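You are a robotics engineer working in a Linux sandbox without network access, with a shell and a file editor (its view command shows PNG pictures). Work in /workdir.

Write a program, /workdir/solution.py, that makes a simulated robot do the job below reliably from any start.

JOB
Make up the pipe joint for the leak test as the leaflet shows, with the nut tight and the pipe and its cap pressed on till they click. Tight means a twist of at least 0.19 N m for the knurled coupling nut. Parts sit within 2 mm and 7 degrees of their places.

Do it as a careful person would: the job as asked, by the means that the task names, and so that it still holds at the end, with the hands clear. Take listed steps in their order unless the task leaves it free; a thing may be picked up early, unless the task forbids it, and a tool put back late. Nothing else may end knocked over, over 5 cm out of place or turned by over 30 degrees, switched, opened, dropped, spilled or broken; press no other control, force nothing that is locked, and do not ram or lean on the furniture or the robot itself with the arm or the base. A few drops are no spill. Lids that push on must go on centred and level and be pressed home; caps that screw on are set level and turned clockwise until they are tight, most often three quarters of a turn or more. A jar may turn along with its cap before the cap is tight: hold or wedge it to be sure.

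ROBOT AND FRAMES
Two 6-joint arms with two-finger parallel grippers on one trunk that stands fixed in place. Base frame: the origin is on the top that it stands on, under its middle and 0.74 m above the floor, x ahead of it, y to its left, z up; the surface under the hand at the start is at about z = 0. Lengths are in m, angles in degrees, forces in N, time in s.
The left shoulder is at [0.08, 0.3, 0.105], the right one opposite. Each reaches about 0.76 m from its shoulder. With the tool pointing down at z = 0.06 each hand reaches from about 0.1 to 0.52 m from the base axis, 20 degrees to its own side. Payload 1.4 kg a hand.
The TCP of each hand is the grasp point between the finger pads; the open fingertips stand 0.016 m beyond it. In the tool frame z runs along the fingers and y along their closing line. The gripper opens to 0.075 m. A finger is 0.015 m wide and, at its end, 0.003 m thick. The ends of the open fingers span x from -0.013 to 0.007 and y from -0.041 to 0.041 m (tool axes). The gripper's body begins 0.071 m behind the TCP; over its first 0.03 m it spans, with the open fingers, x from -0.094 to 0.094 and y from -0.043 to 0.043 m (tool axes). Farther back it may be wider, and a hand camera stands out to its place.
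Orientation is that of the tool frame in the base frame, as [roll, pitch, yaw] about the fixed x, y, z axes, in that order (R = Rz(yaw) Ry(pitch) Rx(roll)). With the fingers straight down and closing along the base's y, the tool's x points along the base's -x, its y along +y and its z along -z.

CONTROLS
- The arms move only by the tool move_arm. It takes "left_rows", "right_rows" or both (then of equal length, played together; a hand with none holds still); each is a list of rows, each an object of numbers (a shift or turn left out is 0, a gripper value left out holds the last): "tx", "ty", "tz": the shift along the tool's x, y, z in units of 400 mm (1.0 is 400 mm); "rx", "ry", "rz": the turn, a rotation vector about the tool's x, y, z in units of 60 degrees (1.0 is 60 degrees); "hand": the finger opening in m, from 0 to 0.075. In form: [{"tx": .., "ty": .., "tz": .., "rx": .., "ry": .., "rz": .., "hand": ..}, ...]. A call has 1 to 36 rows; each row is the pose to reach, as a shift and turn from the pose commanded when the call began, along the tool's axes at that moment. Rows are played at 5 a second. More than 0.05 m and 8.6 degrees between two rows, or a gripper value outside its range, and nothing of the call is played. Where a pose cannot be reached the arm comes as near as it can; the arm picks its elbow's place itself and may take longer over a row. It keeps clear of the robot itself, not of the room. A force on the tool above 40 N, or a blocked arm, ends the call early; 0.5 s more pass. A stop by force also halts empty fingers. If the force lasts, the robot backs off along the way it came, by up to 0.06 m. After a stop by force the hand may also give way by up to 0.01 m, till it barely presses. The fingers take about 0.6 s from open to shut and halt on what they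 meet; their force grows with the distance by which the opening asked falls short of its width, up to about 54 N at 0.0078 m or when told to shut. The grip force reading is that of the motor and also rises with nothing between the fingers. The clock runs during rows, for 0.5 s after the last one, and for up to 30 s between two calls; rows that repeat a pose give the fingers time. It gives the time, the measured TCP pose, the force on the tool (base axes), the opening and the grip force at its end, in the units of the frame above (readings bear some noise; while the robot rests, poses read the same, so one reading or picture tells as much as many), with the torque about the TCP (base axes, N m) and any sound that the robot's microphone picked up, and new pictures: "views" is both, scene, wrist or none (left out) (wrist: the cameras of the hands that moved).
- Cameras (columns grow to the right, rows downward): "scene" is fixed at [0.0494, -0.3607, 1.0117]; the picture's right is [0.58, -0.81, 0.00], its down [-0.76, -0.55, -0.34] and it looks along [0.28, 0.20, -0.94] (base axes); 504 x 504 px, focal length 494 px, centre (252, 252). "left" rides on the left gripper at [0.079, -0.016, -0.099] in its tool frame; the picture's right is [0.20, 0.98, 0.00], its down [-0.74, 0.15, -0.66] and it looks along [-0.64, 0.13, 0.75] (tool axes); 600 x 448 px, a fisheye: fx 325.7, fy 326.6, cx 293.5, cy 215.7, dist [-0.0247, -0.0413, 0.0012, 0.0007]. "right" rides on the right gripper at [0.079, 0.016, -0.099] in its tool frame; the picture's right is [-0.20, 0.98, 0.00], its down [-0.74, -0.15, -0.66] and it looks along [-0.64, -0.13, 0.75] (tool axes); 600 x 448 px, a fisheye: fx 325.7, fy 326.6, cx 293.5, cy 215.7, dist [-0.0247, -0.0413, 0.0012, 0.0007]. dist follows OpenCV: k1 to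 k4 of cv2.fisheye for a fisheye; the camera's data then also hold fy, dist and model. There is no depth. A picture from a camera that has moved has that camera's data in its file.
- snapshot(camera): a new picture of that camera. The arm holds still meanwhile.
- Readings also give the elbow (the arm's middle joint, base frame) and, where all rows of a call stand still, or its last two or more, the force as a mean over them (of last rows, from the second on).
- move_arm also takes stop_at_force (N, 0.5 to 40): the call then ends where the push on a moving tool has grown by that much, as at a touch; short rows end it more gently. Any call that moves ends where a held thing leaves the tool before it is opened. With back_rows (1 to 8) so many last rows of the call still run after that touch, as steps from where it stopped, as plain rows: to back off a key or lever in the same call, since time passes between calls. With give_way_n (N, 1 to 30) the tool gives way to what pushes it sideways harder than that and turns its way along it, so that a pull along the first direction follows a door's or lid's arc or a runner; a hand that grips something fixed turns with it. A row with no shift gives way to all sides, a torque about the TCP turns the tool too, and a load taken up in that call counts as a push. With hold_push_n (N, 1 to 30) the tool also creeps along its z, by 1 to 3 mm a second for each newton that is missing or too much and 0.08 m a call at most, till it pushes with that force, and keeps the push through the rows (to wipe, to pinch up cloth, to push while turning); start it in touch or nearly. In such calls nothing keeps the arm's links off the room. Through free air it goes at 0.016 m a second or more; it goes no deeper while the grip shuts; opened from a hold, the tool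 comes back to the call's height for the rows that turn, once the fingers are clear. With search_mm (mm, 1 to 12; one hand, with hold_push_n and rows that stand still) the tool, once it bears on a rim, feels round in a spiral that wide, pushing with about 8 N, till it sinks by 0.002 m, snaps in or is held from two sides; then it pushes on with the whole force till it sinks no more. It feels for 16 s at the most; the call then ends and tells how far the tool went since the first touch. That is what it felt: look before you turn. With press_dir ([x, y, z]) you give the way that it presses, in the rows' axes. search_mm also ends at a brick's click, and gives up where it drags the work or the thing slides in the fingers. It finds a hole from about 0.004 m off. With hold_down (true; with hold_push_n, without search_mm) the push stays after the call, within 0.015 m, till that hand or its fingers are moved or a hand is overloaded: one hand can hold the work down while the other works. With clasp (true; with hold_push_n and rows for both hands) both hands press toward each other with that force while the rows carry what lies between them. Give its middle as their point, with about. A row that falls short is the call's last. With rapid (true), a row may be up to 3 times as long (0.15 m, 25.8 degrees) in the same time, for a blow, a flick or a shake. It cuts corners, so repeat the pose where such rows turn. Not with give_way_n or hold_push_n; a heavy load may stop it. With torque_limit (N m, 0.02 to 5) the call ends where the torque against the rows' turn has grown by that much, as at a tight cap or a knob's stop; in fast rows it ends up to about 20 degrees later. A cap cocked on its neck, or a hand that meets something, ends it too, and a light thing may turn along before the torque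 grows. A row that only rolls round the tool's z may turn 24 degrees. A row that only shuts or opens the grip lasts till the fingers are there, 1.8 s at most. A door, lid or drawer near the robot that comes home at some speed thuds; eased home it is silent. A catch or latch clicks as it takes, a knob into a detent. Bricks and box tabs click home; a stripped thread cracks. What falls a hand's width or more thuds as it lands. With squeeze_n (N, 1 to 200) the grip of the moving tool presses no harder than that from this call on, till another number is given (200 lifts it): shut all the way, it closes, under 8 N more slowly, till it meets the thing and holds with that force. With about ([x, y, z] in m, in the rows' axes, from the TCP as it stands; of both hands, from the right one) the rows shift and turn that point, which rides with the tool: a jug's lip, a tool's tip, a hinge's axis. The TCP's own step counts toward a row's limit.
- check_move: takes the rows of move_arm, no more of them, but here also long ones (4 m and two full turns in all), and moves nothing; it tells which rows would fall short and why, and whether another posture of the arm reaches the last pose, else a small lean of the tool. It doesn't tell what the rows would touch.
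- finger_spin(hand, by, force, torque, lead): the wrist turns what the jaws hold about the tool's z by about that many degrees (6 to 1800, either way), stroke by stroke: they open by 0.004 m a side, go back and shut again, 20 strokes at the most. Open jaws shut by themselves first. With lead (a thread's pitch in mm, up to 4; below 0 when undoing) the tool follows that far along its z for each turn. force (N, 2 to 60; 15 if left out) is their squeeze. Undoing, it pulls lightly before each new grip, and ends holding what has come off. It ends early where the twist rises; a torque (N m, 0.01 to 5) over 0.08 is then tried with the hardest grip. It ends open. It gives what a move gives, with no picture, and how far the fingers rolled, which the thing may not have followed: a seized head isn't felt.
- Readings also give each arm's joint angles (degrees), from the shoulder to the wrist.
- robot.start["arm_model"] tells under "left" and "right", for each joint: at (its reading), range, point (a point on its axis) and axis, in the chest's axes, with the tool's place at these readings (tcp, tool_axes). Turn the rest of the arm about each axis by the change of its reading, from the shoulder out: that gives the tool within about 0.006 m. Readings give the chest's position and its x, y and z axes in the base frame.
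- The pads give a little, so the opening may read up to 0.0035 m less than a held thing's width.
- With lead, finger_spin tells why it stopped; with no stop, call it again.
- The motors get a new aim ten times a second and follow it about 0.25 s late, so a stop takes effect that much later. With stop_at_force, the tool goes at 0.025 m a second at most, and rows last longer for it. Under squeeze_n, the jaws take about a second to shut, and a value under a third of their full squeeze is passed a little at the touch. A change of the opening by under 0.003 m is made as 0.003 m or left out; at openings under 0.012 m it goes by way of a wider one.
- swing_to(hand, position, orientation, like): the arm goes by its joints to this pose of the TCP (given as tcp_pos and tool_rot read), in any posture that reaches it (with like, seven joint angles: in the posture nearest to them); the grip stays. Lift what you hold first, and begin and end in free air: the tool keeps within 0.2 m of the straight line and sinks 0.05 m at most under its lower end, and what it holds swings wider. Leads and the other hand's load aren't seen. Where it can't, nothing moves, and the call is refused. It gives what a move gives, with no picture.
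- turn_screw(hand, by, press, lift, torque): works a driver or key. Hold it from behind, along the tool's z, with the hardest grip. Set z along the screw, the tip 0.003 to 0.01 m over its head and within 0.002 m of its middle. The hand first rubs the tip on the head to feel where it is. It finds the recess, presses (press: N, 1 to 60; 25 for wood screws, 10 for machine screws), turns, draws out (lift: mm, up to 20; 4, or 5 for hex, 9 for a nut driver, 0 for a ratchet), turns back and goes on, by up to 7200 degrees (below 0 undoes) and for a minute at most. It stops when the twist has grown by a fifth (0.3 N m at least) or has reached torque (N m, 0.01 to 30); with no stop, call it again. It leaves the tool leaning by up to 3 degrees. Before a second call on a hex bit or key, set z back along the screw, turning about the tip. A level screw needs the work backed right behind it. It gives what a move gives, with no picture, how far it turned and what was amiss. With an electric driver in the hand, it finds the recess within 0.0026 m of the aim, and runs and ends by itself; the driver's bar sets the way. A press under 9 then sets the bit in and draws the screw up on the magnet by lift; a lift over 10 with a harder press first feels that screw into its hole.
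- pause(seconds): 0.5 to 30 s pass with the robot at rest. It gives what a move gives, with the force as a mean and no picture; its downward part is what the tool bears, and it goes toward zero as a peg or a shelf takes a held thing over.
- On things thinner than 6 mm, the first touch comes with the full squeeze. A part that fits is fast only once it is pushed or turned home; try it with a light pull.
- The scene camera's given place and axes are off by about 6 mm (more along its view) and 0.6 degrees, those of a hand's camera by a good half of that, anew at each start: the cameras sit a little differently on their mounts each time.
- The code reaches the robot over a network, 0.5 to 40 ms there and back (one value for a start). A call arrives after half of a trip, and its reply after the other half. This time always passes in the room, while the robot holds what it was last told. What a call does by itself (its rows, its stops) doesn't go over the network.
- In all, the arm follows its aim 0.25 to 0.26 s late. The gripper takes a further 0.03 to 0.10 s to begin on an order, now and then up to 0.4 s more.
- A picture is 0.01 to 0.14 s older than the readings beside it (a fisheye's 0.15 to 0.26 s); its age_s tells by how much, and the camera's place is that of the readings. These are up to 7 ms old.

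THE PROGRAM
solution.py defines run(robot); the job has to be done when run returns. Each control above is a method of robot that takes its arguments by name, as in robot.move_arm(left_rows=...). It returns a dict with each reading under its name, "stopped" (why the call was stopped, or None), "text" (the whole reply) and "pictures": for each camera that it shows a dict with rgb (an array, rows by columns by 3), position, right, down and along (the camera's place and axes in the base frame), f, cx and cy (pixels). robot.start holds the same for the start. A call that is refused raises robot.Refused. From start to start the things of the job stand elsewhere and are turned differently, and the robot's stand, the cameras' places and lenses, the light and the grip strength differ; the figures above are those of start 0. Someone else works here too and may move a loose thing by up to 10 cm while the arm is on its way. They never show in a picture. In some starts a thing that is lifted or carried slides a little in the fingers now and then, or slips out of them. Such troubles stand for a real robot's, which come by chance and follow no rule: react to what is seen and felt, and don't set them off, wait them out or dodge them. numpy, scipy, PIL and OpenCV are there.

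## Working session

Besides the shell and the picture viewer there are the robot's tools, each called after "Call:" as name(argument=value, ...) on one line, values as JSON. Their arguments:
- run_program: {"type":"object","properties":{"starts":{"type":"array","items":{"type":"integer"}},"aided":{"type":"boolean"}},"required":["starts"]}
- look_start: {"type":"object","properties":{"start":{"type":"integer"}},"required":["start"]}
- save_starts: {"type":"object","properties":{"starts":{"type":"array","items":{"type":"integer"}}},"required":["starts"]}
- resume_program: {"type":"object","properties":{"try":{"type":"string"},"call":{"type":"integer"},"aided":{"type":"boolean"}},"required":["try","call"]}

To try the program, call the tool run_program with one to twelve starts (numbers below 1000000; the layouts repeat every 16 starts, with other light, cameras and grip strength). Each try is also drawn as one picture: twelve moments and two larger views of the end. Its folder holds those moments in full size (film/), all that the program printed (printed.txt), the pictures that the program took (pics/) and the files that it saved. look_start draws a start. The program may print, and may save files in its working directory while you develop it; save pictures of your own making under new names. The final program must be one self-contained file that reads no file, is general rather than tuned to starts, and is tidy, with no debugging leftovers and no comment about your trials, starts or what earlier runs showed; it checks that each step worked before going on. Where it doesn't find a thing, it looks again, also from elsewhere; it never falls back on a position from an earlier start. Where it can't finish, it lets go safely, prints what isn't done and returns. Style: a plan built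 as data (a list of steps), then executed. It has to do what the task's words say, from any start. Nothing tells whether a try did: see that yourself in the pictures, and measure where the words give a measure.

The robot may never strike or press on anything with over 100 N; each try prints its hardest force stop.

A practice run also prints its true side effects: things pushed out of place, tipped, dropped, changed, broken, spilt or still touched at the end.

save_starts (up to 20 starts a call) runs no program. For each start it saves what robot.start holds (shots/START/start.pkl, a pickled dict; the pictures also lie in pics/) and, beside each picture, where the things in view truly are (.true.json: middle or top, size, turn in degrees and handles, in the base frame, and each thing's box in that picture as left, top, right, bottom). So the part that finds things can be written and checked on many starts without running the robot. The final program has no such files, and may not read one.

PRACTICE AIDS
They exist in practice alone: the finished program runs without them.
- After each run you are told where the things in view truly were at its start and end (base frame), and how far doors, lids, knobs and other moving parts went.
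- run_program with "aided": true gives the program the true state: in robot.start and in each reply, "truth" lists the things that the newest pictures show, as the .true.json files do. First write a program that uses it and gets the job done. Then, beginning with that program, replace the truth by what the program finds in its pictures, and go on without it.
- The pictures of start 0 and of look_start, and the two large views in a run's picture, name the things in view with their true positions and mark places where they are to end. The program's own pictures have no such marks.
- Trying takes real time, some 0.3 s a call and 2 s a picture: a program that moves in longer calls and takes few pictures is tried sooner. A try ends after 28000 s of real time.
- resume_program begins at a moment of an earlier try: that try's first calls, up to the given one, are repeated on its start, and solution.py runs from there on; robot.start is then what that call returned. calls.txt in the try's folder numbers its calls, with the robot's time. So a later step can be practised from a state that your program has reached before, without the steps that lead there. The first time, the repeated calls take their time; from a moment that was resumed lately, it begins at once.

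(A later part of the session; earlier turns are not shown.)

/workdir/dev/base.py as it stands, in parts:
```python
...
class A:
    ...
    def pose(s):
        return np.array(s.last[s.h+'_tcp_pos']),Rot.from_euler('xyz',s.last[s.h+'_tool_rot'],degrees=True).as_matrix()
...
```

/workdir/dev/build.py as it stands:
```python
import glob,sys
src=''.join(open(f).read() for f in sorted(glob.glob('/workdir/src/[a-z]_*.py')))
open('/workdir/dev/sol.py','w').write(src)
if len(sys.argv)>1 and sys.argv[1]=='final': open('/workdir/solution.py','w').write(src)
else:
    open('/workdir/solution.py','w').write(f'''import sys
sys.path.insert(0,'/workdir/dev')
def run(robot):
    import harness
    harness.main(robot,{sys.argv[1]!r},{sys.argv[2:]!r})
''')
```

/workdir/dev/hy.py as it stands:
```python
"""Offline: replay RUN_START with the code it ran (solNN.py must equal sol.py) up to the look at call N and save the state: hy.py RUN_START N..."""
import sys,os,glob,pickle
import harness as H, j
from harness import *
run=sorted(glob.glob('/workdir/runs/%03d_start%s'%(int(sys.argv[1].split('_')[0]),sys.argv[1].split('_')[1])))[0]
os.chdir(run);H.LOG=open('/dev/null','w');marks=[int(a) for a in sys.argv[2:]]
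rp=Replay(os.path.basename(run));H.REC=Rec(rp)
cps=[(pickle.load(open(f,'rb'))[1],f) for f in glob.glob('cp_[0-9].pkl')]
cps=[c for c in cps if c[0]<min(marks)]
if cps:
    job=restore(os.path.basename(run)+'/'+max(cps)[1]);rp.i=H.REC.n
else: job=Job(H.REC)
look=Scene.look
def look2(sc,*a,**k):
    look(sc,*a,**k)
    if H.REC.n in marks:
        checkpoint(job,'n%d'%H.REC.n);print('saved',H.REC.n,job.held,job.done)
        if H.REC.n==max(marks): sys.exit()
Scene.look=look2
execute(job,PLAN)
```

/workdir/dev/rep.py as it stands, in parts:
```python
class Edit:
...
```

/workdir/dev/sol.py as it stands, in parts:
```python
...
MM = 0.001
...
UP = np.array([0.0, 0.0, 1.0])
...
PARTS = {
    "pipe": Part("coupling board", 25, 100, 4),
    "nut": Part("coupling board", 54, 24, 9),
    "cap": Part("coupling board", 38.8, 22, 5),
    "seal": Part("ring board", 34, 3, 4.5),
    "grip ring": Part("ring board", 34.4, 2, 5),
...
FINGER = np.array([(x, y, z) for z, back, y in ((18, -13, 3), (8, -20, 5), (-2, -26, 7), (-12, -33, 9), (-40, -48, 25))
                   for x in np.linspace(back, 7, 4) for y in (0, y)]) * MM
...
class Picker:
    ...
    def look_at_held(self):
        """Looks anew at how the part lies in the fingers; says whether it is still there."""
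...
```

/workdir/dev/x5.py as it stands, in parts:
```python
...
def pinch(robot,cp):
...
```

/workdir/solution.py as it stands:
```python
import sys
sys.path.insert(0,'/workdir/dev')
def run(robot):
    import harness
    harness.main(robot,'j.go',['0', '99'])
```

```bash
cd /workdir; cat src/b_shapes.py src/c_vision.py
```

```text
# ---------------------------------------------------------------- shapes

# Colour channels; each reads higher on its material than on what surrounds it.
LIGHT, DARK, RED, BLUE, BRASS = range(5)
CHANNELS = np.array([[0.30, 0.50, 0.20], [-0.30, -0.50, -0.20], [0.9, -0.6, -0.3],
                     [-0.7, 0.0, 0.7], [0.5, 0.3, -0.8]], np.float32)
GAMMAS = np.array([2.1, 2.1, 1.6, 1.6, 1.6], np.float32)
CONTRAST = np.array([0.03, 0.03, 0.05, 0.05, 0.04])
PLATE_CURVES = 1000
SIGHT = 0.5


class Edges:
    """Edge points, the way along each, the way into its stronger side, its channel and its curve."""
    FIELDS = ("point", "along", "inward", "channel", "curve", "tag")

    def __init__(self, *values):
        for name, value in zip(self.FIELDS, values):
            setattr(self, name, np.asarray(value))

    def __getitem__(self, keep):
        return Edges(*(getattr(self, name)[keep] for name in self.FIELDS))

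    def __len__(self):
        return len(self.point)

    @staticmethod
    def join(parts):
        return Edges(*(np.concatenate([getattr(e, name) for e in parts]) for name in Edges.FIELDS))

    def placed(self, pose):
        return Edges(pose(self.point), self.along @ pose.R.T, self.inward @ pose.R.T,
                     self.channel, self.curve, self.tag)


class Turned:
    """A solid of revolution about z, from a closed profile that runs up its outer wall.

    A corner is (radius, height, marks) in mm. Its marks say what to look for in a picture:
    o  its circle where that is an outline,     h  the same, as the lit rim of a dark hole,
    c  its circle where it is a crease,         s  the outline of the wall up to the next corner,
    b  its circle as the foot of a brass stud,  n  circle and wall are of brass.
    """

    def __init__(self, channel, corners):
        self.channel = channel
        self.marks = [c[2] for c in corners]
        self.set_profile(np.array([c[:2] for c in corners], float) * MM)

    def set_profile(self, rz):
        self.rz = rz
        self.run = unit(np.roll(rz, -1, 0) - rz)
        self.normal = np.c_[self.run[:, 1], -self.run[:, 0]]
        self.radius, self.height = rz[:, 0].max(), rz[:, 1].max()

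    def edges(self, eye, spacing):
        parts = []
        for i, marks in enumerate(self.marks):
            channel = BRASS if "n" in marks else self.channel
            if set(marks) & set("ohcb"):
                parts.append(self._circle(i, marks, channel, eye, spacing))
            if "s" in marks:
                parts += self._wall(i, channel, eye, spacing)
        found = Edges.join(parts)
        return found[~self.hides(found.point + 0.15 * MM * found.tag[:, 3:], eye)]

    def _circle(self, i, marks, channel, eye, spacing):
        r, z = self.rz[i]
        phi = np.linspace(0, 2 * np.pi, max(12, int(2 * np.pi * r / spacing)), endpoint=False)
        out = np.c_[np.cos(phi), np.sin(phi), 0 * phi]

        def spun(v):
            return v[0] * out + v[1] * UP

        point = spun((r, z))
        view = unit(eye - point)
        before, after = ((spun(self.normal[k]) * view).sum(1) for k in (i - 1, i))
        crease = (before > 0) & (after > 0)
        outline = before * after < 0
        after_is_lit = self.normal[i, 1] > self.normal[i - 1, 1]
        if "b" in marks:
            keep, use_after, channels = crease, crease, np.full(len(phi), BRASS)
        else:
            keep = (outline & bool(set(marks) & set("oh"))) | (crease & ("c" in marks))
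            use_after = np.where(crease, after_is_lit, after > 0)
            channels = np.where(crease | ("h" in marks), LIGHT, channel)
        inward = np.where(use_after[:, None], spun(self.run[i]), -spun(self.run[i - 1]))
        lift = spun(unit(self.normal[i] + self.normal[i - 1]))
        tag = np.c_[np.full(len(phi), i), 0 * phi, phi, lift]
        return Edges(point, np.cross(UP, out), inward, channels, 4 * i + crease, tag)[keep]

    def _wall(self, i, channel, eye, spacing):
        a, b = self.rz[i], self.rz[(i + 1) % len(self.rz)]
        nr, nz = self.normal[i]
        reach = nr * np.hypot(eye[0], eye[1])
        lean = nr * a[0] + nz * (a[1] - eye[2])
        if abs(lean) >= abs(reach):
            return []
        count = max(1, int(np.linalg.norm(b - a) / spacing))
        share = (np.arange(count) + 0.5) / count
        rz = a + share[:, None] * (b - a)
        parts = []
        for side in (0, 1):
            phi = np.arctan2(eye[1], eye[0]) + (2 * side - 1) * np.arccos(lean / reach)
            out = np.array([np.cos(phi), np.sin(phi), 0])
            one = np.ones((count, 1))
            normal = one * (nr * out + nz * UP)
            parts.append(Edges(rz[:, :1] * out + rz[:, 1:] * UP, one * (self.run[i, 0] * out + self.run[i, 1] * UP),
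                               -normal, np.full(count, channel), np.full(count, 4 * i + 2 + side),
                               np.c_[one * i, share, one * phi, normal]))
        return parts

    def hides(self, points, eye):
        """Which of the points have this solid between them and the eye."""
        d = eye - points
        hit = np.zeros(len(points), bool)
        dd, pd, pp = (d[:, :2] ** 2).sum(1), (points[:, :2] * d[:, :2]).sum(1), (points[:, :2] ** 2).sum(1)
        with np.errstate(divide="ignore", invalid="ignore"):
            for (r0, z0), (r1, z1) in zip(self.rz, np.roll(self.rz, -1, 0)):
                if abs(z1 - z0) < 1e-5:
                    s = (z0 - points[:, 2]) / d[:, 2]
                    r2 = pp + s * (2 * pd + s * dd)
                    hit |= (s > 0) & (s < 1) & (r2 >= min(r0, r1) ** 2) & (r2 <= max(r0, r1) ** 2)
                elif max(r0, r1) > 0:
                    k = (r1 - r0) / (z1 - z0)
                    e, f = r0 + k * (points[:, 2] - z0), k * d[:, 2]
                    a, b = dd - f * f, pd - e * f
                    root = np.sqrt(b * b - a * (pp - e * e))
                    for s in ((root - b) / a, (-root - b) / a):
                        z = points[:, 2] + s * d[:, 2]
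                        hit |= (s > 0) & (s < 1) & (z >= min(z0, z1)) & (z <= max(z0, z1))
        return hit


class Plate:
    """A flat box that lies on the table; sizes in mm."""

    def __init__(self, length, width, height, channel):
        self.half = np.array([length, width]) * MM / 2
        self.height, self.channel = height * MM, channel
        self.radius = float(np.linalg.norm(self.half))

    def edges(self, eye, spacing):
        parts = []
        for i, out in enumerate(np.array([[1.0, 0, 0], [0, 1, 0], [-1, 0, 0], [0, -1, 0]])):
            along = np.cross(UP, out)
            depth, span = self.half[i % 2], self.half[1 - i % 2] - 3 * MM
            s = np.linspace(-span, span, max(4, int(span / spacing)))[:, None]
            one = np.ones_like(s)
            facing = (eye @ out - depth) / np.linalg.norm(eye - depth * out)
            if not -0.02 < facing < 0.12:
                near = facing > 0
                line = (depth + (0 if near else 0.3 * MM)) * out + s * along + self.height * UP
                parts.append(Edges(line, one * along, -one * out, np.full(len(s), LIGHT if near else self.channel),
                                   np.full(len(s), PLATE_CURVES + i), np.c_[one * i, s, one * 0, one * out]))
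        return Edges.join(parts)

    def hides(self, points, eye):
        return np.zeros(len(points), bool)


class Stand:
    """The fitting on its plate."""

    def __init__(self, plate, fitting):
        self.plate, self.fitting = plate, fitting
        self.radius, self.height = plate.radius, fitting.height

    def edges(self, eye, spacing):
        plate = self.plate.edges(eye, spacing)
        return Edges.join([plate[~self.fitting.hides(plate.point, eye)], self.fitting.edges(eye, spacing)])

    def hides(self, points, eye):
        return self.fitting.hides(points, eye)


class Fingertips:
    """The outlines of the two wide open fingertips as the hand's own camera sees them; mm in the tool frame."""

    def __init__(self, *outlines):
        parts = []
        for n, corners in enumerate(np.array(o) * MM for o in outlines):
            for i, (a, b) in enumerate(zip(corners[:-1], corners[1:])):
                count = max(1, int(np.linalg.norm((b - a)[1:]) / MM))
                points = a + (np.arange(count)[:, None] + 0.5) / count * (b - a)
                along = np.tile(unit(b - a), (count, 1))
                parts.append(Edges(points, along, np.cross(points - MOUNT.p, along), np.full(count, DARK),
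                                   np.full(count, 10 * n + i), np.zeros((count, 6))))
        self.all = Edges.join(parts)
        self.radius = self.height = 0.04

    def edges(self, eye, spacing):
        return self.all

    def hides(self, points, eye):
        return np.zeros(len(points), bool)


def torus(middle, half_width, half_height, lift):
    a = np.linspace(0, 2 * np.pi, 16, endpoint=False) + np.pi / 16
    return [(middle + half_width * np.cos(t), lift + half_height * np.sin(t), "os") for t in a]


MOUNT = Pose(np.array([79.5, 16.3, -98.2]) * MM, turn([-0.5148, -0.6325, 1.6896]))
FINGER_HULLS = [np.array(h) * MM for h in (
    [(7, 0, 17), (7, 3, 17), (-3, 0, 19), (-13, 0, 14), (-33, 0, -12), (7, 9, -12), (7, 0, -12)],
    [(7, 0, -11), (7, 9, -11), (-33, 0, -11), (-48, 0, -35), (-48, 0, -70), (8, 0, -70), (8, 29, -65), (6, 29, -46)])]
LEFT_TIP = [(5.6, -43.67, 0.8), (5.6, -40.56, 18.5), (4.6, -37.92, 18.45), (-1.35, -37.5, 18.0),
            (-5.26, -37.5, 17.2), (-9.83, -37.5, 12.8)]
RIGHT_TIP = [(-11.4, 38.8, 23.9), (-1.4, 38.42, 22.5), (4.6, 38.07, 19.85), (5.6, 40.36, 18.8), (5.6, 43.88, -1.3)]
FITTING = Turned(DARK, [(0, 21, ""), (26, 21, ""), (26, 33, ""), (19.3, 33, "s"), (20.1, 68, ""), (21.6, 68, "s"),
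                        (21.1, 85, "oc"), (17.8, 84.4, "hc"), (17.5, 66, ""), (13, 66, ""), (13, 40, ""), (0, 40, "")])
SHAPES = {
    "fingertips": Fingertips(LEFT_TIP, RIGHT_TIP),
    "stand": Stand(Plate(127.6, 127.6, 21.7, LIGHT), FITTING),
    "fitting": FITTING,
    "board": Plate(168.9, 188.9, 7.6, DARK),
    "pipe": Turned(BLUE, [(10.5, 0.5, ""), (12.6, 0.5, "os"), (12.6, 119.9, "o"), (10.9, 120.3, "hc")]),
    "seal": Turned(RED, torus(14.9, 1.9, 2.4, 3.0)),
    "thrust ring": Turned(DARK, [(13.1, 0.7, "o"), (16.75, 0.7, "os"), (16.85, 11.95, "oc"), (13.1, 11.5, "oc")]),
    "grip ring": Turned(LIGHT, [(12.7, 0.3, ""), (17.2, 0.3, "os"), (17.2, 3.4, "os"), (15.35, 13, "o"),
                                (12.7, 13, "hc")]),
    "liner": Turned(BRASS, [(7.2, 0.7, ""), (9.5, 0.7, "os"), (9.85, 25, ""), (12.2, 25, "s"), (12.2, 27, "o"),
                            (7.2, 27.1, "hc")]),
    "nut": Turned(BLUE, [(21.5, 0.5, ""), (27, 0.5, "os"), (27.2, 33.6, "os"), (19.7, 42, "o"), (13.5, 42, "hc"),
                         (13.5, 38, ""), (21.5, 28, "")]),
    "cap": Turned(DARK, [(13, 0, ""), (19.3, 0, "os"), (19.45, 31.1, "oc"), (16.4, 33.9, "o"), (4.8, 34.2, "bns"),
                         (4.1, 45.4, "on"), (0, 45.4, ""), (0, 28, ""), (13, 28, "")]),
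}


# ---------------------------------------------------------------- pictures

class Thing:
    """A shape at a pose: in the base frame, or in the tool frame while it is held.

    It was expected at its first pose, give or take doubt (six standard deviations, in the frame about).
    """

    def __init__(self, kind, pose, doubt=spread(0.001, 0.001, 0.001), held=False, about=None):
        self.kind, self.shape, self.held = kind, SHAPES[kind], held
        self.pose = self.expected = pose
        about = about or Pose(pose.p)
        self.firmness = twice(about.R.T) @ lever(about.p - pose.p) / np.asarray(doubt)[:, None]
        self.match = self.support = 0.0

    def at(self, pose):
        return Thing(self.kind, pose)

    def may_hide(self, other, eye):
        if isinstance(self.shape, (Plate, Fingertips)):
            return False
        middles = [t.pose(t.shape.height / 2 * UP) - eye for t in (self, other)]
        sizes = [np.hypot(t.shape.radius, t.shape.height / 2) / np.linalg.norm(m) for t, m in zip((self, other), middles)]
        return angle_between(*middles) * DEG < np.arcsin(np.minimum(sizes, 1)).sum()

    def hides(self, points, eye):
        back = self.pose.inv()
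        return self.shape.hides(back(points), back(eye))


class View:
    """One picture, its lens and the pose of its camera (x right, y down, z along the view)."""

    def __init__(self, picture):
        self.rgb = np.asarray(picture["rgb"])
        axes = np.array([picture["right"], picture["down"], picture["along"]], float).T
        self.pose = Pose(picture["position"], Rotation.from_matrix(axes).as_matrix())
        self.focal = np.array([picture["f"], picture.get("fy", picture["f"])], float)
        self.centre = np.array([picture["cx"], picture["cy"]], float)
        self.dist = np.array(picture["dist"], float) if picture.get("model") == "fisheye" else None
        self.size = np.array(self.rgb.shape[1::-1])
        v, u = np.indices(self.rgb.shape[:2])
        self.rim = (np.hypot(u - self.centre[0], v - self.centre[1]) > 285).astype(np.uint8)
        self.hand, self.blind = np.zeros_like(self.rim), self.rim
        self.maps, self._gradients = self._channel_maps(), {}

    def _channel_maps(self):
        """The picture, white-balanced and levelled on its bright greys, in each colour channel."""
        rgb = self.rgb.astype(np.float32)
        sample = rgb[::4, ::4].reshape(-1, 3)
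        sample = sample[sample.max(1) < 250]
        level = sample.mean(1)
        white = np.median(sample[level >= np.percentile(level, 65)], 0)
        self.colour = (rgb / white * (white.mean() / max(white.mean(), 150.0))).astype(np.float32)
        return np.stack([self.colour ** g @ w for w, g in zip(CHANNELS, GAMMAS)], -1)

    def _bend(self, theta):
        t2, k = theta * theta, self.dist
        return 1 + t2 * (k[0] + t2 * (k[1] + t2 * (k[2] + t2 * k[3])))

    def pixels(self, local):
        if self.dist is None:
            return local[..., :2] / np.maximum(local[..., 2:], 1e-6) * self.focal + self.centre
        r = np.maximum(np.hypot(local[..., 0], local[..., 1]), 1e-12)
        theta = np.minimum(np.arctan2(r, local[..., 2]), 1.4)
        return local[..., :2] * (theta * self._bend(theta) / r)[..., None] * self.focal + self.centre

    def project(self, points):
        return self.pixels((np.asarray(points, float) - self.pose.p) @ self.pose.R)

    def rays(self, uv):
        m = (np.asarray(uv, float) - self.centre) / self.focal
        if self.dist is None:
            return unit(np.concatenate([m, np.ones_like(m[..., :1])], -1)) @ self.pose.R.T
        d = np.maximum(np.linalg.norm(m, axis=-1, keepdims=True), 1e-12)
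        theta = d
        for _ in range(10):
            theta = np.minimum(d / self._bend(theta), 1.4)
        return np.concatenate([m * np.sin(theta) / d, np.cos(theta)], -1) @ self.pose.R.T

    def on_level(self, uv, z):
        rays = self.rays(uv)
        return self.pose.p + rays * (z - self.pose.p[2]) / np.minimum(rays[..., 2:], -1e-3)

    def blind_to_hand(self, opening, mount):
        """Marks the pixels that the gripper covers."""
        self.hand = np.zeros_like(self.rim)
        for side in (-1, 1):
            for hull in FINGER_HULLS:
                corners = (hull + [0, opening / 2, 0]) * [1, side, 1]
                pixels = np.round(self.pixels(mount.inv()(corners))).astype(np.int32)
                cv2.fillConvexPoly(self.hand, cv2.convexHull(pixels), 1)
        self.hand[int(self.centre[1]) + 120:] = 1
        self.hand = cv2.dilate(self.hand, np.ones((13, 13), np.uint8))
        self.blind = self.rim | self.hand

    def shows(self, uv, margin=3):
        inside = ((uv >= margin) & (uv <= self.size - 1 - margin)).all(-1)
        at = np.clip(np.round(uv), 0, self.size - 1).astype(int)
        return inside & (self.blind[at[..., 1], at[..., 0]] == 0)

    def read(self, uv, channel):
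        """Interpolated values at uv (points, samples, 2), each point in its own channel."""
        x = np.clip(uv[..., 0], 0, self.size[0] - 1.001)
        y = np.clip(uv[..., 1], 0, self.size[1] - 1.001)
        i, j = x.astype(int), y.astype(int)
        x, y, c, m = x - i, y - j, channel[:, None], self.maps
        return (m[j, i, c] * (1 - x) + m[j, i + 1, c] * x) * (1 - y) + (m[j + 1, i, c] * (1 - x) + m[j + 1, i + 1, c] * x) * y

    def tone(self, pose, radius, height):
        """The brightness of the darker part of a circle about a pose's axis."""
        uv = self.project(pose(circle(radius, height, 48)))
        uv = np.round(uv[self.shows(uv)]).astype(int)
        return float(np.percentile(self.colour[uv[:, 1], uv[:, 0]].mean(1), 30)) if len(uv) else 1.0

    def outline(self, thing, others=(), spacing_px=3.0):
        """The edges of a thing that the camera can see, their pixels and their inward normals."""
        eye = self.pose.p
        spacing = spacing_px * np.linalg.norm(thing.pose.p - eye) / self.focal[0]
        edges = thing.shape.edges(thing.pose.inv()(eye), spacing).placed(thing.pose)
        uv = self.project(edges.point)
        keep = self.shows(uv)
        edges, uv = edges[keep], uv[keep]
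        along = unit(self.project(edges.point + 1e-4 * edges.along) - uv)
        normal = np.c_[-along[:, 1], along[:, 0]]
        normal *= np.sign(((self.project(edges.point + 1e-4 * edges.inward) - uv) * normal).sum(1))[:, None]
        keep = np.ones(len(uv), bool)
        for other in others:
            if other is not thing and len(uv) and other.may_hide(thing, eye):
                keep &= ~other.hides(edges.point + 0.3 * MM * unit(eye - edges.point), eye)
        return edges[keep], uv[keep], normal[keep]

    def slopes(self, edges, uv, normal, reach):
        """How steeply each point's channel rises along its normal, pooled with its neighbours on the curve."""
        offsets = np.arange(-reach - 2, reach + 2.01, 0.5)
        line = uv[:, None] + offsets[:, None] * normal[:, None]
        side = np.c_[-normal[:, 1], normal[:, 0]][:, None]
        values = sum(self.read(line + k * side, edges.channel) for k in (-1, 0, 1)) / 3
        slope = 2 * ndimage.gaussian_filter1d(values, 1.6, axis=1, order=1, mode="nearest")
        gamma = GAMMAS[edges.channel]
        light = self.read(line[:, ::2], np.full(len(uv), LIGHT)).mean(1) ** (1 / GAMMAS[LIGHT])
        slope *= self.shows(line, 1) / (gamma * np.maximum(light, 0.15) ** (gamma - 1))[:, None]
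        joined = ((np.diff(edges.curve) == 0) & (np.linalg.norm(np.diff(uv, axis=0), axis=1) < 15))[:, None]
        pooled, count = slope.copy(), np.ones((len(uv), 1))
        pooled[1:] += 0.6 * joined * slope[:-1]
        pooled[:-1] += 0.6 * joined * slope[1:]
        count[1:] += 0.6 * joined
        count[:-1] += 0.6 * joined
        return offsets[3:-3], (pooled / count)[:, 3:-3]

    def find_edges(self, edges, uv, normal, reach):
        """For each point, how far along its normal the real edge lies, and how well that shows (0 to 1)."""
        offsets, slope = self.slopes(edges, uv, normal, reach)
        left, mid, right = slope[:, :-2], slope[:, 1:-1], slope[:, 2:]
        peaks = np.where((mid >= left) & (mid > right) & (mid > 0), mid, 0)
        best = np.argmax(peaks * np.exp(-0.5 * (offsets[1:-1] / (0.7 * reach)) ** 2), 1)
        rows = np.arange(len(uv))
        a, b, c = left[rows, best], mid[rows, best], right[rows, best]
        shift = offsets[1:-1][best] + 0.25 * np.clip((a - c) / np.minimum(a - 2 * b + c, -1e-9), -1, 1)
        return shift, np.clip((peaks[rows, best] - 0.003) / 0.02, 0, 1)

    def shift_rates(self, points, normal):
        """Pixels along the normal for each metre that a point moves along x, y and z."""
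        uv = self.project(points)
        return np.stack([((self.project(points + 1e-5 * e) - uv) * normal).sum(1) / 1e-5 for e in np.eye(3)], 1)

    def sight(self, thing, others, reach, held=False):
        """Measures a thing against its edges: (pose in the camera's frame, firmness, firmness times the shift seen).

        Sets the thing's match (the share of its visible outline that lies on an edge) and support (in points).
        """
        self.blind = self.rim if held else self.rim | self.hand
        edges, uv, normal = self.outline(thing, others)
        thing.match = thing.support = 0.0
        if len(uv) < 10:
            return None
        shift, weight = self.find_edges(edges, uv, normal, reach)
        rates = self.shift_rates(edges.point, normal)
        J = np.c_[rates @ self.pose.R, np.cross(edges.point - thing.pose.p, rates) @ self.pose.R]
        curves, index = np.unique(edges.curve, return_inverse=True)
        member = np.eye(len(curves))[index]
        scale = np.linalg.norm(rates, axis=1) @ member / member.sum(0)
        bias = np.hypot(0.2, scale * np.where(curves >= PLATE_CURVES, 0.35 * MM, 0.1 * MM))
        J = np.c_[J, member]
        loose = reach / scale.mean() * np.r_[np.ones(3), np.full(3, 1 / max(thing.shape.radius, thing.shape.height))]
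        prior = np.diag(np.r_[loose, bias] ** -2.0)
        step = np.zeros(J.shape[1])
        for _ in range(4):
            w = weight / (1 + ((shift - J @ step) / (reach / 3)) ** 2) / (0.35 * reach) ** 2
            H, g = J.T @ (J * w[:, None]), J.T @ (w * shift)
            step = np.linalg.solve(H + prior, g)
        thing.support = float((np.minimum(2 * weight, 1) * (np.abs(shift) < 1.2)).sum())
        thing.match = thing.support / len(uv)
        gain = np.linalg.solve((H + prior)[6:, 6:], np.c_[H[6:, :6], g[6:]])
        values, vectors = np.linalg.eigh(H[:6, :6] - H[:6, 6:] @ gain[:, :6])
        root = np.sqrt(np.maximum(values, 1e-6))
        target = vectors.T @ (g[:6] - H[:6, 6:] @ gain[:, 6]) / root * (values > 1e-3)
        return self.pose.inv() @ thing.pose, root[:, None] * vectors.T, target

    def gradients(self, blur):
        """Each channel's slope along the columns and rows, blurred and taken against the light there."""
        if blur not in self._gradients:
            maps = cv2.GaussianBlur(self.maps, (0, 0), blur)
            light = np.maximum(maps[..., LIGHT:LIGHT + 1], 1e-6) ** (1 / GAMMAS[LIGHT])
            level = GAMMAS * np.maximum(light, 0.15) ** (GAMMAS - 1) / (blur * (1 - (self.rim | self.hand))[..., None] + 1e-9)
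            self._gradients[blur] = [np.gradient(maps, axis=axis) / level for axis in (1, 0)]
        return self._gradients[blur]

    def scan(self, kind, middle, radius, height, yaws=(0,), blur=1.5, others=(), count=4):
        """The upright poses within radius of middle whose outlines follow the picture's edges best."""
        self.blind = self.rim | self.hand
        along_u, along_v = self.gradients(blur)
        cell, found = 0.04, []
        cells = cell * np.arange(-np.ceil(radius / cell - 0.5), np.ceil(radius / cell - 0.5) + 0.5)
        for x, y in ((x, y) for x in cells for y in cells if np.hypot(x, y) < radius + 0.7 * cell):
            place = np.array([middle[0] + x, middle[1] + y, height])
            distance = np.linalg.norm(place - self.pose.p)
            if distance > SIGHT or not self.shows(self.project(place), -40):
                continue
            steps = np.linspace(-cell / 2, cell / 2, int(cell * self.focal[0] / distance / blur) + 2)
            shifts = np.stack(np.meshgrid(steps, steps), -1).reshape(-1, 2)
            for yaw in yaws:
                pose = Pose(place, turn(yaw * UP))
                edges, uv, normal = self.outline(Thing(kind, pose), others, 2 + 2 * blur)
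                if len(uv) < 8:
                    continue
                rates = np.stack([(self.project(edges.point + MM * e) - uv) / MM for e in np.eye(3)[:2]])
                at = np.clip(np.round(uv + np.tensordot(shifts, rates, 1)), 0, self.size - 1).astype(int)
                where = at[..., 1], at[..., 0], edges.channel
                slope = along_u[where] * normal[:, 0] + along_v[where] * normal[:, 1]
                score = np.clip(slope / CONTRAST[edges.channel], -0.5, 1).sum(1) / (len(uv) + 12)
                found.append((score.max(), pose.shifted(np.r_[shifts[score.argmax()], 0])))
        best = []
        for _, pose in sorted(found, key=lambda f: -f[0]):
            if len(best) < count and all(np.linalg.norm(pose.minus(b) * [1, 1, 1, 0, 0, 0.03]) > 0.008 for b in best):
                best.append(pose)
        return best

    def dark_plate(self, plate, middle, radius):
        """The pose near middle at which a plate best covers what is dark, with light table around it."""
        self.blind = self.rim | self.hand
        cell = 0.005
        steps = cell * np.arange(-round(radius / cell), round(radius / cell) + 1)
        ground = np.stack(np.meshgrid(steps + middle[0], steps + middle[1], plate.height), -1)[:, :, 0]
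        uv = self.project(ground)
        at = np.clip(np.round(uv), 0, self.size - 1).astype(int)
        light = cv2.blur(self.colour.mean(2), (3, 3))[at[..., 1], at[..., 0]]
        shown = self.shows(uv) & (np.linalg.norm(ground - self.pose.p, axis=-1) < SIGHT)
        dark = shown * np.clip((0.78 - light / np.percentile(np.r_[light[shown], 1], 70)) / 0.08, -1, 1)
        patch = np.stack(np.meshgrid(*[cell * np.arange(-32, 33)] * 2), -1)
        scores = []
        for R in (turn(yaw * DEG * UP) for yaw in range(0, 180, 4)):
            outside = (np.abs(patch @ R[:2, :2]) - plate.half).max(-1)
            kernel = (outside < 0) - 2.0 * ((outside > 0) & (outside < 0.025))
            score = cv2.filter2D(dark, -1, kernel, borderType=cv2.BORDER_CONSTANT)
            scores.append((score.max(), Pose(ground.reshape(-1, 3)[score.argmax()] * [1, 1, 0], R)))
        return max(scores, key=lambda entry: entry[0])[1]

    def refine(self, thing, reaches, others=()):
        """Draws one thing onto the edges with the camera held fixed."""
        for reach in reaches:
            sighting = self.sight(thing, others, reach, thing.held)
            if sighting is None:
                return
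            A = np.vstack([sighting[1] @ twice(self.pose.R.T), thing.firmness])
            b = np.r_[sighting[2], thing.firmness @ thing.expected.minus(thing.pose)]
            thing.pose = thing.pose.moved(np.linalg.lstsq(A, b, rcond=None)[0])
```

```bash
cd /workdir/dev; python hy.py 51_67 114; python hy.py 51_60 419 426; cat rep.py; cat ../src/d_belief.py
```

```text
saved 114 None ['stand', 'pipe']
saved 419 liner ['stand', 'pipe', 'seal', 'thrust ring', 'grip ring', 'nut', 'tight nut']
Trouble with the step 'push the liner into the pipe': the liner slipped out.
saved 426 None ['stand', 'pipe', 'seal', 'thrust ring', 'grip ring', 'nut', 'tight nut']
class Edit:
    def __init__(s,name): s.p='/workdir/src/'+name+'.py';s.s=open(s.p).read()
    def __call__(s,a,b):
        assert s.s.count(a)==1,(s.s.count(a),a)
        s.s=s.s.replace(a,b);open(s.p,'w').write(s.s);return s
    def span(s,a,b,new):
        i=s.s.index(a);j=s.s.index(b,i);s.s=s.s[:i]+new+s.s[j:];open(s.p,'w').write(s.s);return s


# ---------------------------------------------------------------- where the hand and the things truly are

JOINTS = [0, 1, 3, 4, 5, 6]
# With its elbow straighter than this, the arm sways.
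LEAST_BEND = 48 * DEG
# What lies between the readings and the truth: each joint's offset, its sag under gravity (per N m)
# and its play; the base's shift and lean; the camera's shift and turn on its mount.
ERROR_MEAN = np.r_[np.zeros(6), np.array([0, 0.1, 0.07, 0.4, 0.2, 0]) * DEG,
                   np.array([-0.15, -0.06, -0.06, -0.08, -0.08, -0.08]) * DEG,
                   np.array([0, 0, -5]) * MM, np.array([0, -0.8, 0]) * DEG, np.zeros(6)]
ERROR_DOUBT = np.r_[np.array([0.001, 1.2, 1.2, 4, 3, 4]) * DEG, np.array([0.001, 0.1, 0.1, 0.4, 0.3, 0.001]) * DEG,
                    np.full(6, 0.12 * DEG), spread(0.001, 5, 0.5), spread(3, 3, 0.35, 0.35)]
ERRORS = len(ERROR_MEAN)
SLACK = spread(0.5, 0.5, 0.15, 0.15)


class Chain:
    """The arm's six joints as its model gives them."""

    def __init__(self, model, chest):
        self.at, self.range = (np.radians(model[key])[JOINTS] for key in ("at", "range"))
        self.range[2, 0] = LEAST_BEND
        self.points = np.array(model["point"])[JOINTS] + chest
        self.axes = unit(np.array(model["axis"])[JOINTS])
        self.tool = Pose(np.array(model["tcp"]) + chest, Rotation.from_matrix(np.array(model["tool_axes"]).T).as_matrix())

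    def frames(self, q):
        """A point on each joint's axis, the axes, and the tool."""
        link, points, axes = Pose(), [], []
        for point, axis, angle in zip(self.points, self.axes, q - self.at):
            points.append(link(point))
            axes.append(link.R @ axis)
            link = link @ hinge(point, axis * angle)
        return np.array(points), np.array(axes), link @ self.tool

    def solve(self, goal, q, margin=2 * DEG):
        """Joint angles near q that put the tool at goal, and by how much (m) they miss; the turn gives way first."""
        weight = np.r_[1, 1, 1, 0.02, 0.02, 0.02]
        low, high = self.range[:, 0] + margin, self.range[:, 1] - margin
        for _ in range(30):
            points, axes, tool = self.frames(q)
            miss = goal.minus(tool)
            rates, free = joint_rates(points, axes, tool.p) * weight[:, None], np.ones(6, bool)
            for _ in range(2):
                used = rates * free
                step = np.linalg.solve(used.T @ used + 1e-6 * np.eye(6), used.T @ (weight * miss))
                free &= ~((q <= low) & (step < 0) | (q >= high) & (step > 0))
            before, q = q, np.clip(q + step / max(1, np.abs(step).max() / 0.3), low, high)
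            if np.abs(q - before).max() < 2e-5:
                break
        return q, float(np.linalg.norm(miss * [1, 1, 1, 0.15, 0.15, 0.15]))


def joint_rates(points, axes, at):
    return np.hstack([np.cross(axes, at - points), axes]).T


class Posture:
    """The arm at joint angles q, with the tool as it is read and the side of its play that each joint leans on."""

    def __init__(self, chain, q, lean, tool=None):
        self.q, self.lean = q, lean
        self.points, self.axes, modelled = chain.frames(q)
        self.tool = tool or modelled
        p = self.points
        centres = np.array([p[0], (p[1] + p[2]) / 2, (p[2] + p[3]) / 2, p[4], p[5], modelled([-0.04, 0, -0.09])])
        weights = -9.81 * np.array([0, 1.5, 1.0, 0.45, 0.4, 0.6])[:, None] * UP
        gravity = [np.cross(centres[i:] - p[i], weights[i:]).sum(0) @ self.axes[i] for i in range(6)]
        self.bends = np.hstack([np.eye(6), np.diag(gravity), np.diag(lean)])

    def error(self, errors):
        """Takes the tool as it is read to where it truly is."""
        total = Pose(errors[18:21], turn(errors[21:24]))
        for point, axis, angle in zip(self.points, self.axes, self.bends @ errors[:18]):
            total = total @ hinge(point, axis * angle)
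        return total


class Shot:
    """What one picture told: for each thing, its pose in the camera's frame and how firmly that is known."""

    def __init__(self, posture, slack_doubt):
        self.posture, self.slack_doubt = posture, slack_doubt
        self.slack = np.zeros(6)
        self.sightings = {}


class Belief:
    """A least-squares fit of the arm's errors and the things' poses to all pictures so far."""

    def __init__(self, mount):
        self.given_mount = mount
        self.errors = ERROR_MEAN.copy()
        self.shots, self.things = [], []
        self.covariance, self.slot = np.diag(ERROR_DOUBT ** 2), {}

    @property
    def mount(self):
        return self.given_mount.moved(self.errors[24:])

    def tool_of(self, shot):
        return (shot.posture.error(self.errors) @ shot.posture.tool).moved(shot.slack)

    def doubt(self, thing):
        i = self.slot.get(thing)
        return np.full(6, np.inf) if i is None else np.sqrt(np.diag(self.covariance)[i:i + 6])

    def _terms(self, shot, robust):
        """The shot's rows of the fit: the columns they use, their rates (slack last) and their misses."""
        tool, posture = self.tool_of(shot), shot.posture
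        camera = tool @ self.mount
        rates = np.zeros((6, ERRORS + 6))
        rates[:, :18] = joint_rates(posture.points, posture.axes, posture.tool(self.mount.p)) @ posture.bends
        rates[:, 18:24] = lever(camera.p)
        rates[:, 24:ERRORS] = twice(tool.R)
        rates[:, ERRORS:] = lever(camera.p - tool.p)
        in_hand = np.zeros_like(rates)
        in_hand[:, 24:ERRORS] = np.eye(6)
        things = [thing for thing in shot.sightings if thing in self.slot]
        A, b = np.zeros((6 * len(things) + 6, ERRORS + 6 * len(things) + 6)), []
        for k, thing in enumerate(things):
            seen, firmness, target = shot.sightings[thing]
            eye, eye_rates = (self.mount, in_hand) if thing.held else (camera, rates)
            miss = target - firmness @ (eye.inv() @ thing.pose).minus(seen)
            weight = (1 + miss @ miss / 16) ** -0.5 if robust else 1
            own = weight * firmness @ twice(eye.R.T)
            through_eye = -own @ lever(thing.pose.p - eye.p) @ eye_rates
            rows = slice(6 * k, 6 * k + 6)
            A[rows, :ERRORS], A[rows, -6:] = through_eye[:, :ERRORS], through_eye[:, ERRORS:]
            A[rows, ERRORS + 6 * k:ERRORS + 6 * k + 6] = own
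            b.append(weight * miss)
        A[-6:, -6:] = np.diag(1 / shot.slack_doubt)
        columns = np.concatenate([np.arange(ERRORS)] + [self.slot[thing] + np.arange(6) for thing in things])
        return columns, A, np.concatenate(b + [-shot.slack / shot.slack_doubt])

    def _add(self, H, g, shot, robust):
        """Adds the shot to the normal equations with its slack eliminated; returns how to get that back."""
        columns, A, b = self._terms(shot, robust)
        N, n = A.T @ A, A.T @ b
        gain = np.linalg.solve(N[-6:, -6:], np.c_[N[-6:, :-6], n[-6:]])
        H[np.ix_(columns, columns)] += N[:-6, :-6] - N[:-6, -6:] @ gain[:, :-1]
        g[columns] += n[:-6] - N[:-6, -6:] @ gain[:, -1]
        return lambda step: gain[:, -1] - gain[:, :-1] @ step[columns]

    def _past(self):
        self.slot = {thing: ERRORS + 6 * k for k, thing in enumerate(self.things)}
        size = ERRORS + 6 * len(self.things)
        H, g = np.zeros((size, size)), np.zeros(size)
        H[:ERRORS, :ERRORS] = np.diag(ERROR_DOUBT ** -2.0)
        g[:ERRORS] = (ERROR_MEAN - self.errors) / ERROR_DOUBT ** 2
        for thing, i in self.slot.items():
            block = thing.firmness.T @ thing.firmness
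            H[i:i + 6, i:i + 6] = block
            g[i:i + 6] = block @ thing.expected.minus(thing.pose)
        return H, g, [(shot, self._add(H, g, shot, True)) for shot in self.shots]

    def _step(self, step):
        self.errors = self.errors + step[:ERRORS]
        for thing, i in self.slot.items():
            thing.pose = thing.pose.moved(step[i:i + 6])

    def settle(self, rounds=1):
        for _ in range(rounds):
            H, g, slacks = self._past()
            self.covariance = np.linalg.inv(H)
            step = self.covariance @ g
            self._step(step)
            for shot, slack_step in slacks:
                shot.slack = shot.slack + slack_step(step)

    def in_view(self, shot, view, things):
        """Sets the view's camera, and returns a stand-in for each thing at its place in the base frame."""
        tool = self.tool_of(shot)
        view.pose = tool @ self.mount
        return {thing: thing.at(tool @ thing.pose if thing.held else thing.pose) for thing in things}

    def fit(self, shot, view, things, reaches, hiding=()):
        """Draws the things' outlines onto the picture's edges, seeking these over ever fewer pixels."""
        if shot in self.shots:
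            self.shots.remove(shot)
        self.things += [thing for thing in things if thing not in self.things]
        past, pull, _ = self._past()
        for reach in reaches:
            placed = self.in_view(shot, view, list(things) + list(hiding))
            shot.sightings = {}
            for thing in things:
                narrow = thing.held and thing.kind != "fingertips"
                sighting = view.sight(placed[thing], placed.values(), min(reach, 3) if narrow else reach, thing.held)
                thing.match, thing.support = placed[thing].match, placed[thing].support
                if sighting and (reach > 3 or thing.match > 0.3):
                    shot.sightings[thing] = sighting
            H, g = past.copy(), pull.copy()
            slack_step = self._add(H, g, shot, False)
            step = np.linalg.solve(H, g)
            pull = pull - past @ step
            self._step(step)
            shot.slack = shot.slack + slack_step(step)
        self.shots.append(shot)
        self.settle()
        self.in_view(shot, view, ())

    def forget(self, thing):
        if thing in self.things:
            self.things.remove(thing)
            self.settle()
```

```bash
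cd /workdir/dev; python - <<'E'
from rep import Edit
e=Edit('g_job')
e('floor + (1.6 if name == "seal" else 2.4) * MM - pose(FINGER)','floor + (-0.4 if name == "seal" else 2.4) * MM - pose(FINGER)')
e('''        if not hand.stopped and self.look_at_held() and self.scene["seal"].pose(PARTS["seal"].height * UP)[2] < 0.01:
            return True
''','''        if not hand.stopped and self.look_at_held():
            if self.scene["seal"].pose(PARTS["seal"].height * UP)[2] < self.pinch.p[2] + 5.5 * MM:
                return True
''')
e('''so far that it does not clamp a peg inside it."""''','''so far that it does not clamp a peg inside it."""''')
E
python build.py j.go 0 3 051_start67/cp_n114.pkl; sed -n 108,118p ../runs/051_start67/calls.txt
```

```text
108 146.9 s move_arm
109 148.5 s move_arm
110 150.0 s move_arm
111 151.5 s move_arm
112 153.9 s move_arm
113 154.9 s pause
114 154.9 s snapshot
115 158.1 s move_arm
116 159.1 s pause
117 159.1 s snapshot
118 162.2 s move_arm
```

Call:
resume_program(try="051_start67", call=114, aided=true)

```text
start 67: the program ran to its end; ended at 1414 s after 804 calls; force stops 0; side effects: cf pipe is still touched; picture: runs/052_start67/film.png
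truly, at the start (base frame, m): fitting stand middle [0.28, -0.2, 0.043], turned -90.0 degrees; rubber seal middle [0.25, 0.04, 0.023], turned -90.0 degrees; thrust ring middle [0.25, 0.12, 0.022], turned -90.0 degrees; grip ring middle [0.34, 0.04, 0.023], turned -90.0 degrees; pipe liner middle [0.302, 0.126, 0.022], turned -116.0 degrees; marked pipe middle [0.337, -0.523, 0.068], turned -100.0 degrees; knurled coupling nut middle [0.281, -0.529, 0.029], turned -103.0 degrees; push-on cap middle [0.352, -0.444, 0.031], turned -100.0 degrees; coupling board middle [0.295, -0.474, 0.014], turned -100.0 degrees; ring board middle [0.295, 0.08, 0.012], turned -90.0 degrees
truly, at the end (base frame, m): fitting stand middle [0.28, -0.2, 0.043], turned -90.0 degrees; rubber seal middle [0.267, -0.2, 0.085], turned 119.0 degrees; thrust ring middle [0.267, -0.2, 0.094], turned -111.0 degrees; grip ring middle [0.34, 0.04, 0.023], turned -90.0 degrees; pipe liner middle [0.302, 0.126, 0.022], turned -116.0 degrees; marked pipe middle [0.267, -0.2, 0.1], turned -28.0 degrees; knurled coupling nut middle [0.281, -0.529, 0.029], turned -103.0 degrees; push-on cap middle [0.351, -0.444, 0.031], turned -100.0 degrees; ring board middle [0.295, 0.08, 0.012], turned -90.0 degrees; coupling board middle [0.295, -0.474, 0.014], turned -100.0 degrees; pipe joint leaflet middle [0.529, -0.193, 0.133], turned -88.0 degrees
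Trouble with the step 'lay the seal on the pipe': the seal slipped out.
Trouble with the step 'push the seal home with the thrust ring': the thrust ring would not go on.
```

```bash
cd /workdir/dev; grep -n "=====\|TROUBLE\|> lift\|> pick\|seal_on_rim" ../runs/052_start67/log.txt | cut -c1-150; python l2.py 52 115 260 | cut -c1-200 | grep -v "find \|search"
```

```text
1:===== 2 lay the seal on the pipe lag [ 0.37 -0.3  -0.12 -0.04  0.09 -0.02]
39:  > lift seal -> True
40:  > pick seal -> None
45:TROUBLE the seal slipped out
51:===== 2 lay the seal on the pipe lag [ 0.52 -0.36  0.16  0.    0.02 -0.06]
56:  > seal_on_rim False False T(256 -65 z0 t180 y117)
97:  > lift seal -> False
140:  > lift seal -> True
141:  > pick seal -> None
167:  > seal_on_rim [-0.72 -0.47] 0.87 T(268 -200 z158 t179 y129)
170:===== 3 push the seal home with the thrust ring lag [ 0.09 -0.31  0.37 -0.03  0.06 -0.05]
204:  > lift thrust ring -> True
205:  > pick thrust ring -> None
622:TROUBLE the thrust ring would not go on
626:===== 3 push the seal home with the thrust ring lag [-2.54 -0.92  6.    0.54 -0.45 -0.04]
#115 4 z196.6 F-1,-0,-0 o74.9/0 @117 | sta.93/20
#118 6 z179.7 F0,-1,0 o74.9/0 @120 | sea1.00/80 gri1.00/70 thr.54/54
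  > survey seal -> True
  > choose_grip seal -> (30, 15)
#121 10 z71.8 F-2,-2,-1 o74.9/0 @123 | sea.93/123 gri1.00/128 thr.24/42 lin1.00/29
#124 11 h48.0 z51.2 F-0,0,-1 o47.9/0 @126 | sea.76/113 gri1.00/142 thr.14/27 lin.96/24
#127 14 z29.5 F0,0,0 o47.9/1 @129 | sea.82/135 gri1.00/158 thr.11/22
  > straddle seal 30 15 -> True
#130 4 h31.0 z29.5 F0,1,0 o31.0/2
#131 2 h37.5 z29.5 F0,1,-1 o38.0/0
#132 3 h32.8 z29.5 F0,-0,1 o33.3/1
#133 12 z47.4 F0,0,-0 o33.3/1 @135 | sea.92/116 seal loc [ 3.7 -.0 16.1] tilt 1.0 foot [114.8 264.1 24.3] T(248 87 z26 t0 y-1)
  > lift seal -> True
  > pick seal -> None
#136 18 z197.2 F1,1,1 o33.1/0 heard: thud @138 | pip.90/104 sea.06/10 seal loc [ 3.7 -.0 16.1] tilt .2 foot [ 2.6 .1 178.7] T(256 -65 z0 t180 y117)
TROUBLE the seal slipped out @140 | pip.87/113 sea.19/32 seal loc [ 2.9 -.4 13.0] tilt 9.8 foot [ 1.6 -.3 182.1] T(256 -65 z0 t180 y117)
#141 4 h46.0 z197.5 F1,-0,-1 o46.0/0
#142 4 h75.0 z196.6 F0,1,0 o75.0/0
===== 2 lay the seal on the pipe lag [ 0.52 -0.36  0.16  0.    0.02 -0.06]
#143 5 z200.1 F1,1,1 o75.0/0 @145 | sta.77/113 pip.89/108 cap.93/75 gri1.00/50 thr.65/42 lin.89/34
  > seal_on_rim False False T(256 -65 z0 t180 y117)
#146 4 z200.0 F1,-0,1 o75.0/0 @148 | sta.78/123 pip.96/109 cap.93/74 gri1.00/48 thr.67/42 lin.89/33
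#149 8 z188.6 F0,-2,-1 o75.0/0 @151 | sta.76/85 pip.92/121 gri1.00/58 thr.58/34 sea1.00/79
  > choose_grip seal -> (0, 15)
#152 11 z62.9 F1,0,2 o75.0/0 @154 | sta.62/22 gri.98/79 sea.96/127
#155 11 h48.0 z40.4 F0,-0,-0 o48.1/0 @157 | sta.32/6 gri.94/80 sea.80/117
#158 14 z19.6 F-0,-2,1 o47.9/0 @160 | sta.50/9 gri.84/73 sea.69/112
#161 9 z19.4 F-0,-1,1 o48.1/0 @163 | sta.40/8 gri.82/71 sea.61/100
#164 9 z19.6 F1,1,2 o48.1/0 @166 | sta.34/7 gri.83/72 sea.56/92
  > straddle seal 0 15 -> True
#167 4 h31.0 z19.5 F-0,0,0 o31.0/0
#168 2 h37.5 z19.6 F-0,-1,2 o37.0/0
#169 3 h32.8 z19.6 F0,-2,1 o32.5/0
#170 12 z35.4 F-0,0,-1 o32.5/0 @172 | seal loc [ 2.9 . 16.0] tilt .2 foot [ 51.2 124.8 16.6] T(255 -66 z0 t180 y119)
#173 6 z20.3 F-0,-0,2 o32.5/0
  > lift seal -> False
#174 4 h48.0 z19.7 F2,1,2 o47.5/0
#175 5 z46.7 F-1,0,-1 o47.5/0
#176 4 h75.0 z47.5 F-0,0,-0 o74.5/0
#177 14 z198.5 F-0,1,-0 o74.5/0 @179 | sta.77/122 pip.93/108 cap.94/75 gri1.00/48 thr.56/35 lin.95/36
#180 8 z188.8 F-0,-1,-2 o74.5/0 @182 | sta.77/82 pip.92/123 gri1.00/59 thr.58/41 sea1.00/77
  > choose_grip seal -> (-30, 15)
#183 11 z63.8 F0,0,0 o74.5/0 @185 | sta.46/69 pip.89/18 thr.44/50 lin.88/46 sea.95/124
#186 11 h48.0 z37.4 F0,-0,-0 o47.5/0 @188 | sta.67/89 thr.56/63 lin.86/51 sea.75/117
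#189 13 z19.6 F-1,-0,0 o47.5/0 @191 | sta.43/37 thr.77/59 lin.94/58 sea.64/105
#192 9 z19.3 F-1,-1,2 o47.5/0 @194 | sta.48/42 thr.73/59 lin.97/60 sea.70/114
#195 9 z19.3 F-0,-1,2 o47.5/0 @197 | sta.36/32 thr.78/63 lin.97/60 sea.74/121
  > straddle seal -30 15 -> True
#198 4 h31.0 z19.3 F-0,-1,1 o30.6/1
#199 2 h37.5 z19.7 F-0,-1,2 o37.6/0
#200 3 h32.8 z19.6 F-0,-2,1 o32.7/0
#201 12 z34.2 F-1,0,-1 o32.9/0 @203 | sea.76/127 seal loc [ 2.9 .1 16.5] tilt 1.2 foot [ 49.5 123.5 13.5] T(255 -68 z14 t180 y124)
  > lift seal -> True
  > pick seal -> None
#204 13 z195.1 F1,0,1 o32.9/1 @206 | pip.94/115 sea.73/119 seal loc [ 2.9 .0 16.6] tilt .1 foot [ .0 -.6 175.9] T(267 -201 z176 t179 y129)
#207 13 z178.4 F-1,-1,-0 o32.9/1 @209 | pip.89/106 sea.73/119 seal loc [ 2.9 .0 16.6] tilt .2 foot [ -.1 -1.9 159. ] T(267 -202 z160 t179 y129)
#210 9 z179.9 F0,1,1 o32.9/1 @212 | pip.81/98 sea.73/119 seal loc [ 2.9 .0 16.6] tilt .3 foot [ -.1 .3 16.5] T(266 -200 z161 t179 y129)
#213 9 z180.2 F0,-0,-0 o32.9/1 @215 | pip.84/103 sea.73/119 seal loc [ 2.9 .0 16.6] tilt .3 foot [ -.2 .1 16.8] T(266 -200 z161 t179 y129)
#216 10 z177.0 F-1,0,0 o32.9/1 @218 | pip.89/114 sea.73/119 seal loc [ 2.9 .0 16.6] tilt .1 foot [ 1.0 -.3 157.7] T(268 -200 z158 t179 y129)
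#219 4 h46.0 z177.0 F1,-1,-1 o45.8/0
#220 5 z198.7 F0,1,1 o45.8/0 @222 | sta.75/112 pip.84/103 cap.95/76 gri1.00/51 thr.70/44 lin.95/36
  > seal_on_rim [-0.72 -0.47] 0.87 T(268 -200 z158 t179 y129)
    pipeT(267 -200 z40 t0 y-34) sealT(268 -200 z158 t179 y129)
== checkpoint 2 call 222
===== 3 push the seal home with the thrust ring lag [ 0.09 -0.31  0.37 -0.03  0.06 -0.05]
  > choose_grip thrust ring -> (-15, 15)
#223 16 z90.5 F-1,-4,-1 o45.8/0 @225 | gri1.00/100 thr.74/127 lin1.00/50
#226 11 h47.7 z66.1 F-1,-5,-1 o48.8/0 @229 | gri1.00/106 thr.77/148 lin1.00/22
#230 15 z38.2 F0,1,-1 o48.8/0 @232 | gri.97/112 thr.75/163
#233 9 z38.9 F-0,-2,-1 o48.8/0 @235 | gri1.00/115 thr.73/158 lin1.00/14
#236 9 z37.4 F0,-0,-0 o48.8/0 @238 | gri.99/114 thr.73/158 lin1.00/17
#239 9 z38.1 F-0,1,0 o48.8/0 @241 | gri1.00/115 thr.72/158 lin1.00/11
  > straddle thrust ring -15 15 -> True
#242 4 h0.0 z38.7 F-1,-3,0 o32.3/51
#243 17 z66.1 F-1,-3,-0 o32.3/51 @246 | thr.66/144 thrust ring loc [ .8 .1 12.5 ] tilt .2 foot [13.0 293.4 45.1] T(250 121 z44 t0 y-90)
  > lift thrust ring -> True
  > pick thrust ring -> None
#247 17 z195.5 F1,1,1 o32.1/50 @249 | pip.88/90 thr.57/125 thrust ring loc [ .8 .2 12.1] tilt .9 foot [ 3.6 1.2 177.6 ] T(270 -197 z177 t1 y-112)
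#250 13 z182.7 F0,-0,0 o32.1/50 @252 | pip.89/91 thr.57/125 thrust ring loc [ .8 .2 12.1] tilt .4 foot [ -1.8 .4 165.0] T(266 -201 z165 t0 y-112)
#253 9 z183.3 F1,-0,-0 o32.1/50 @255 | pip.88/91 thr.57/125 thrust ring loc [ .8 .2 12.1] tilt .1 foot [ -.5 -.5 165.9] T(267 -201 z165 t0 y-112)
#256 23 z176.2 F-1,-1,21 o32.1/50 @258 | pip.89/92 thr.57/125 thrust ring loc [ .8 .2 12.1] tilt 1.3 foot [ -1.1 .1 162.5] T(267 -200 z163 t1 y-111)
#259 23 z184.7 F-1,1,0 o31.9/48
```

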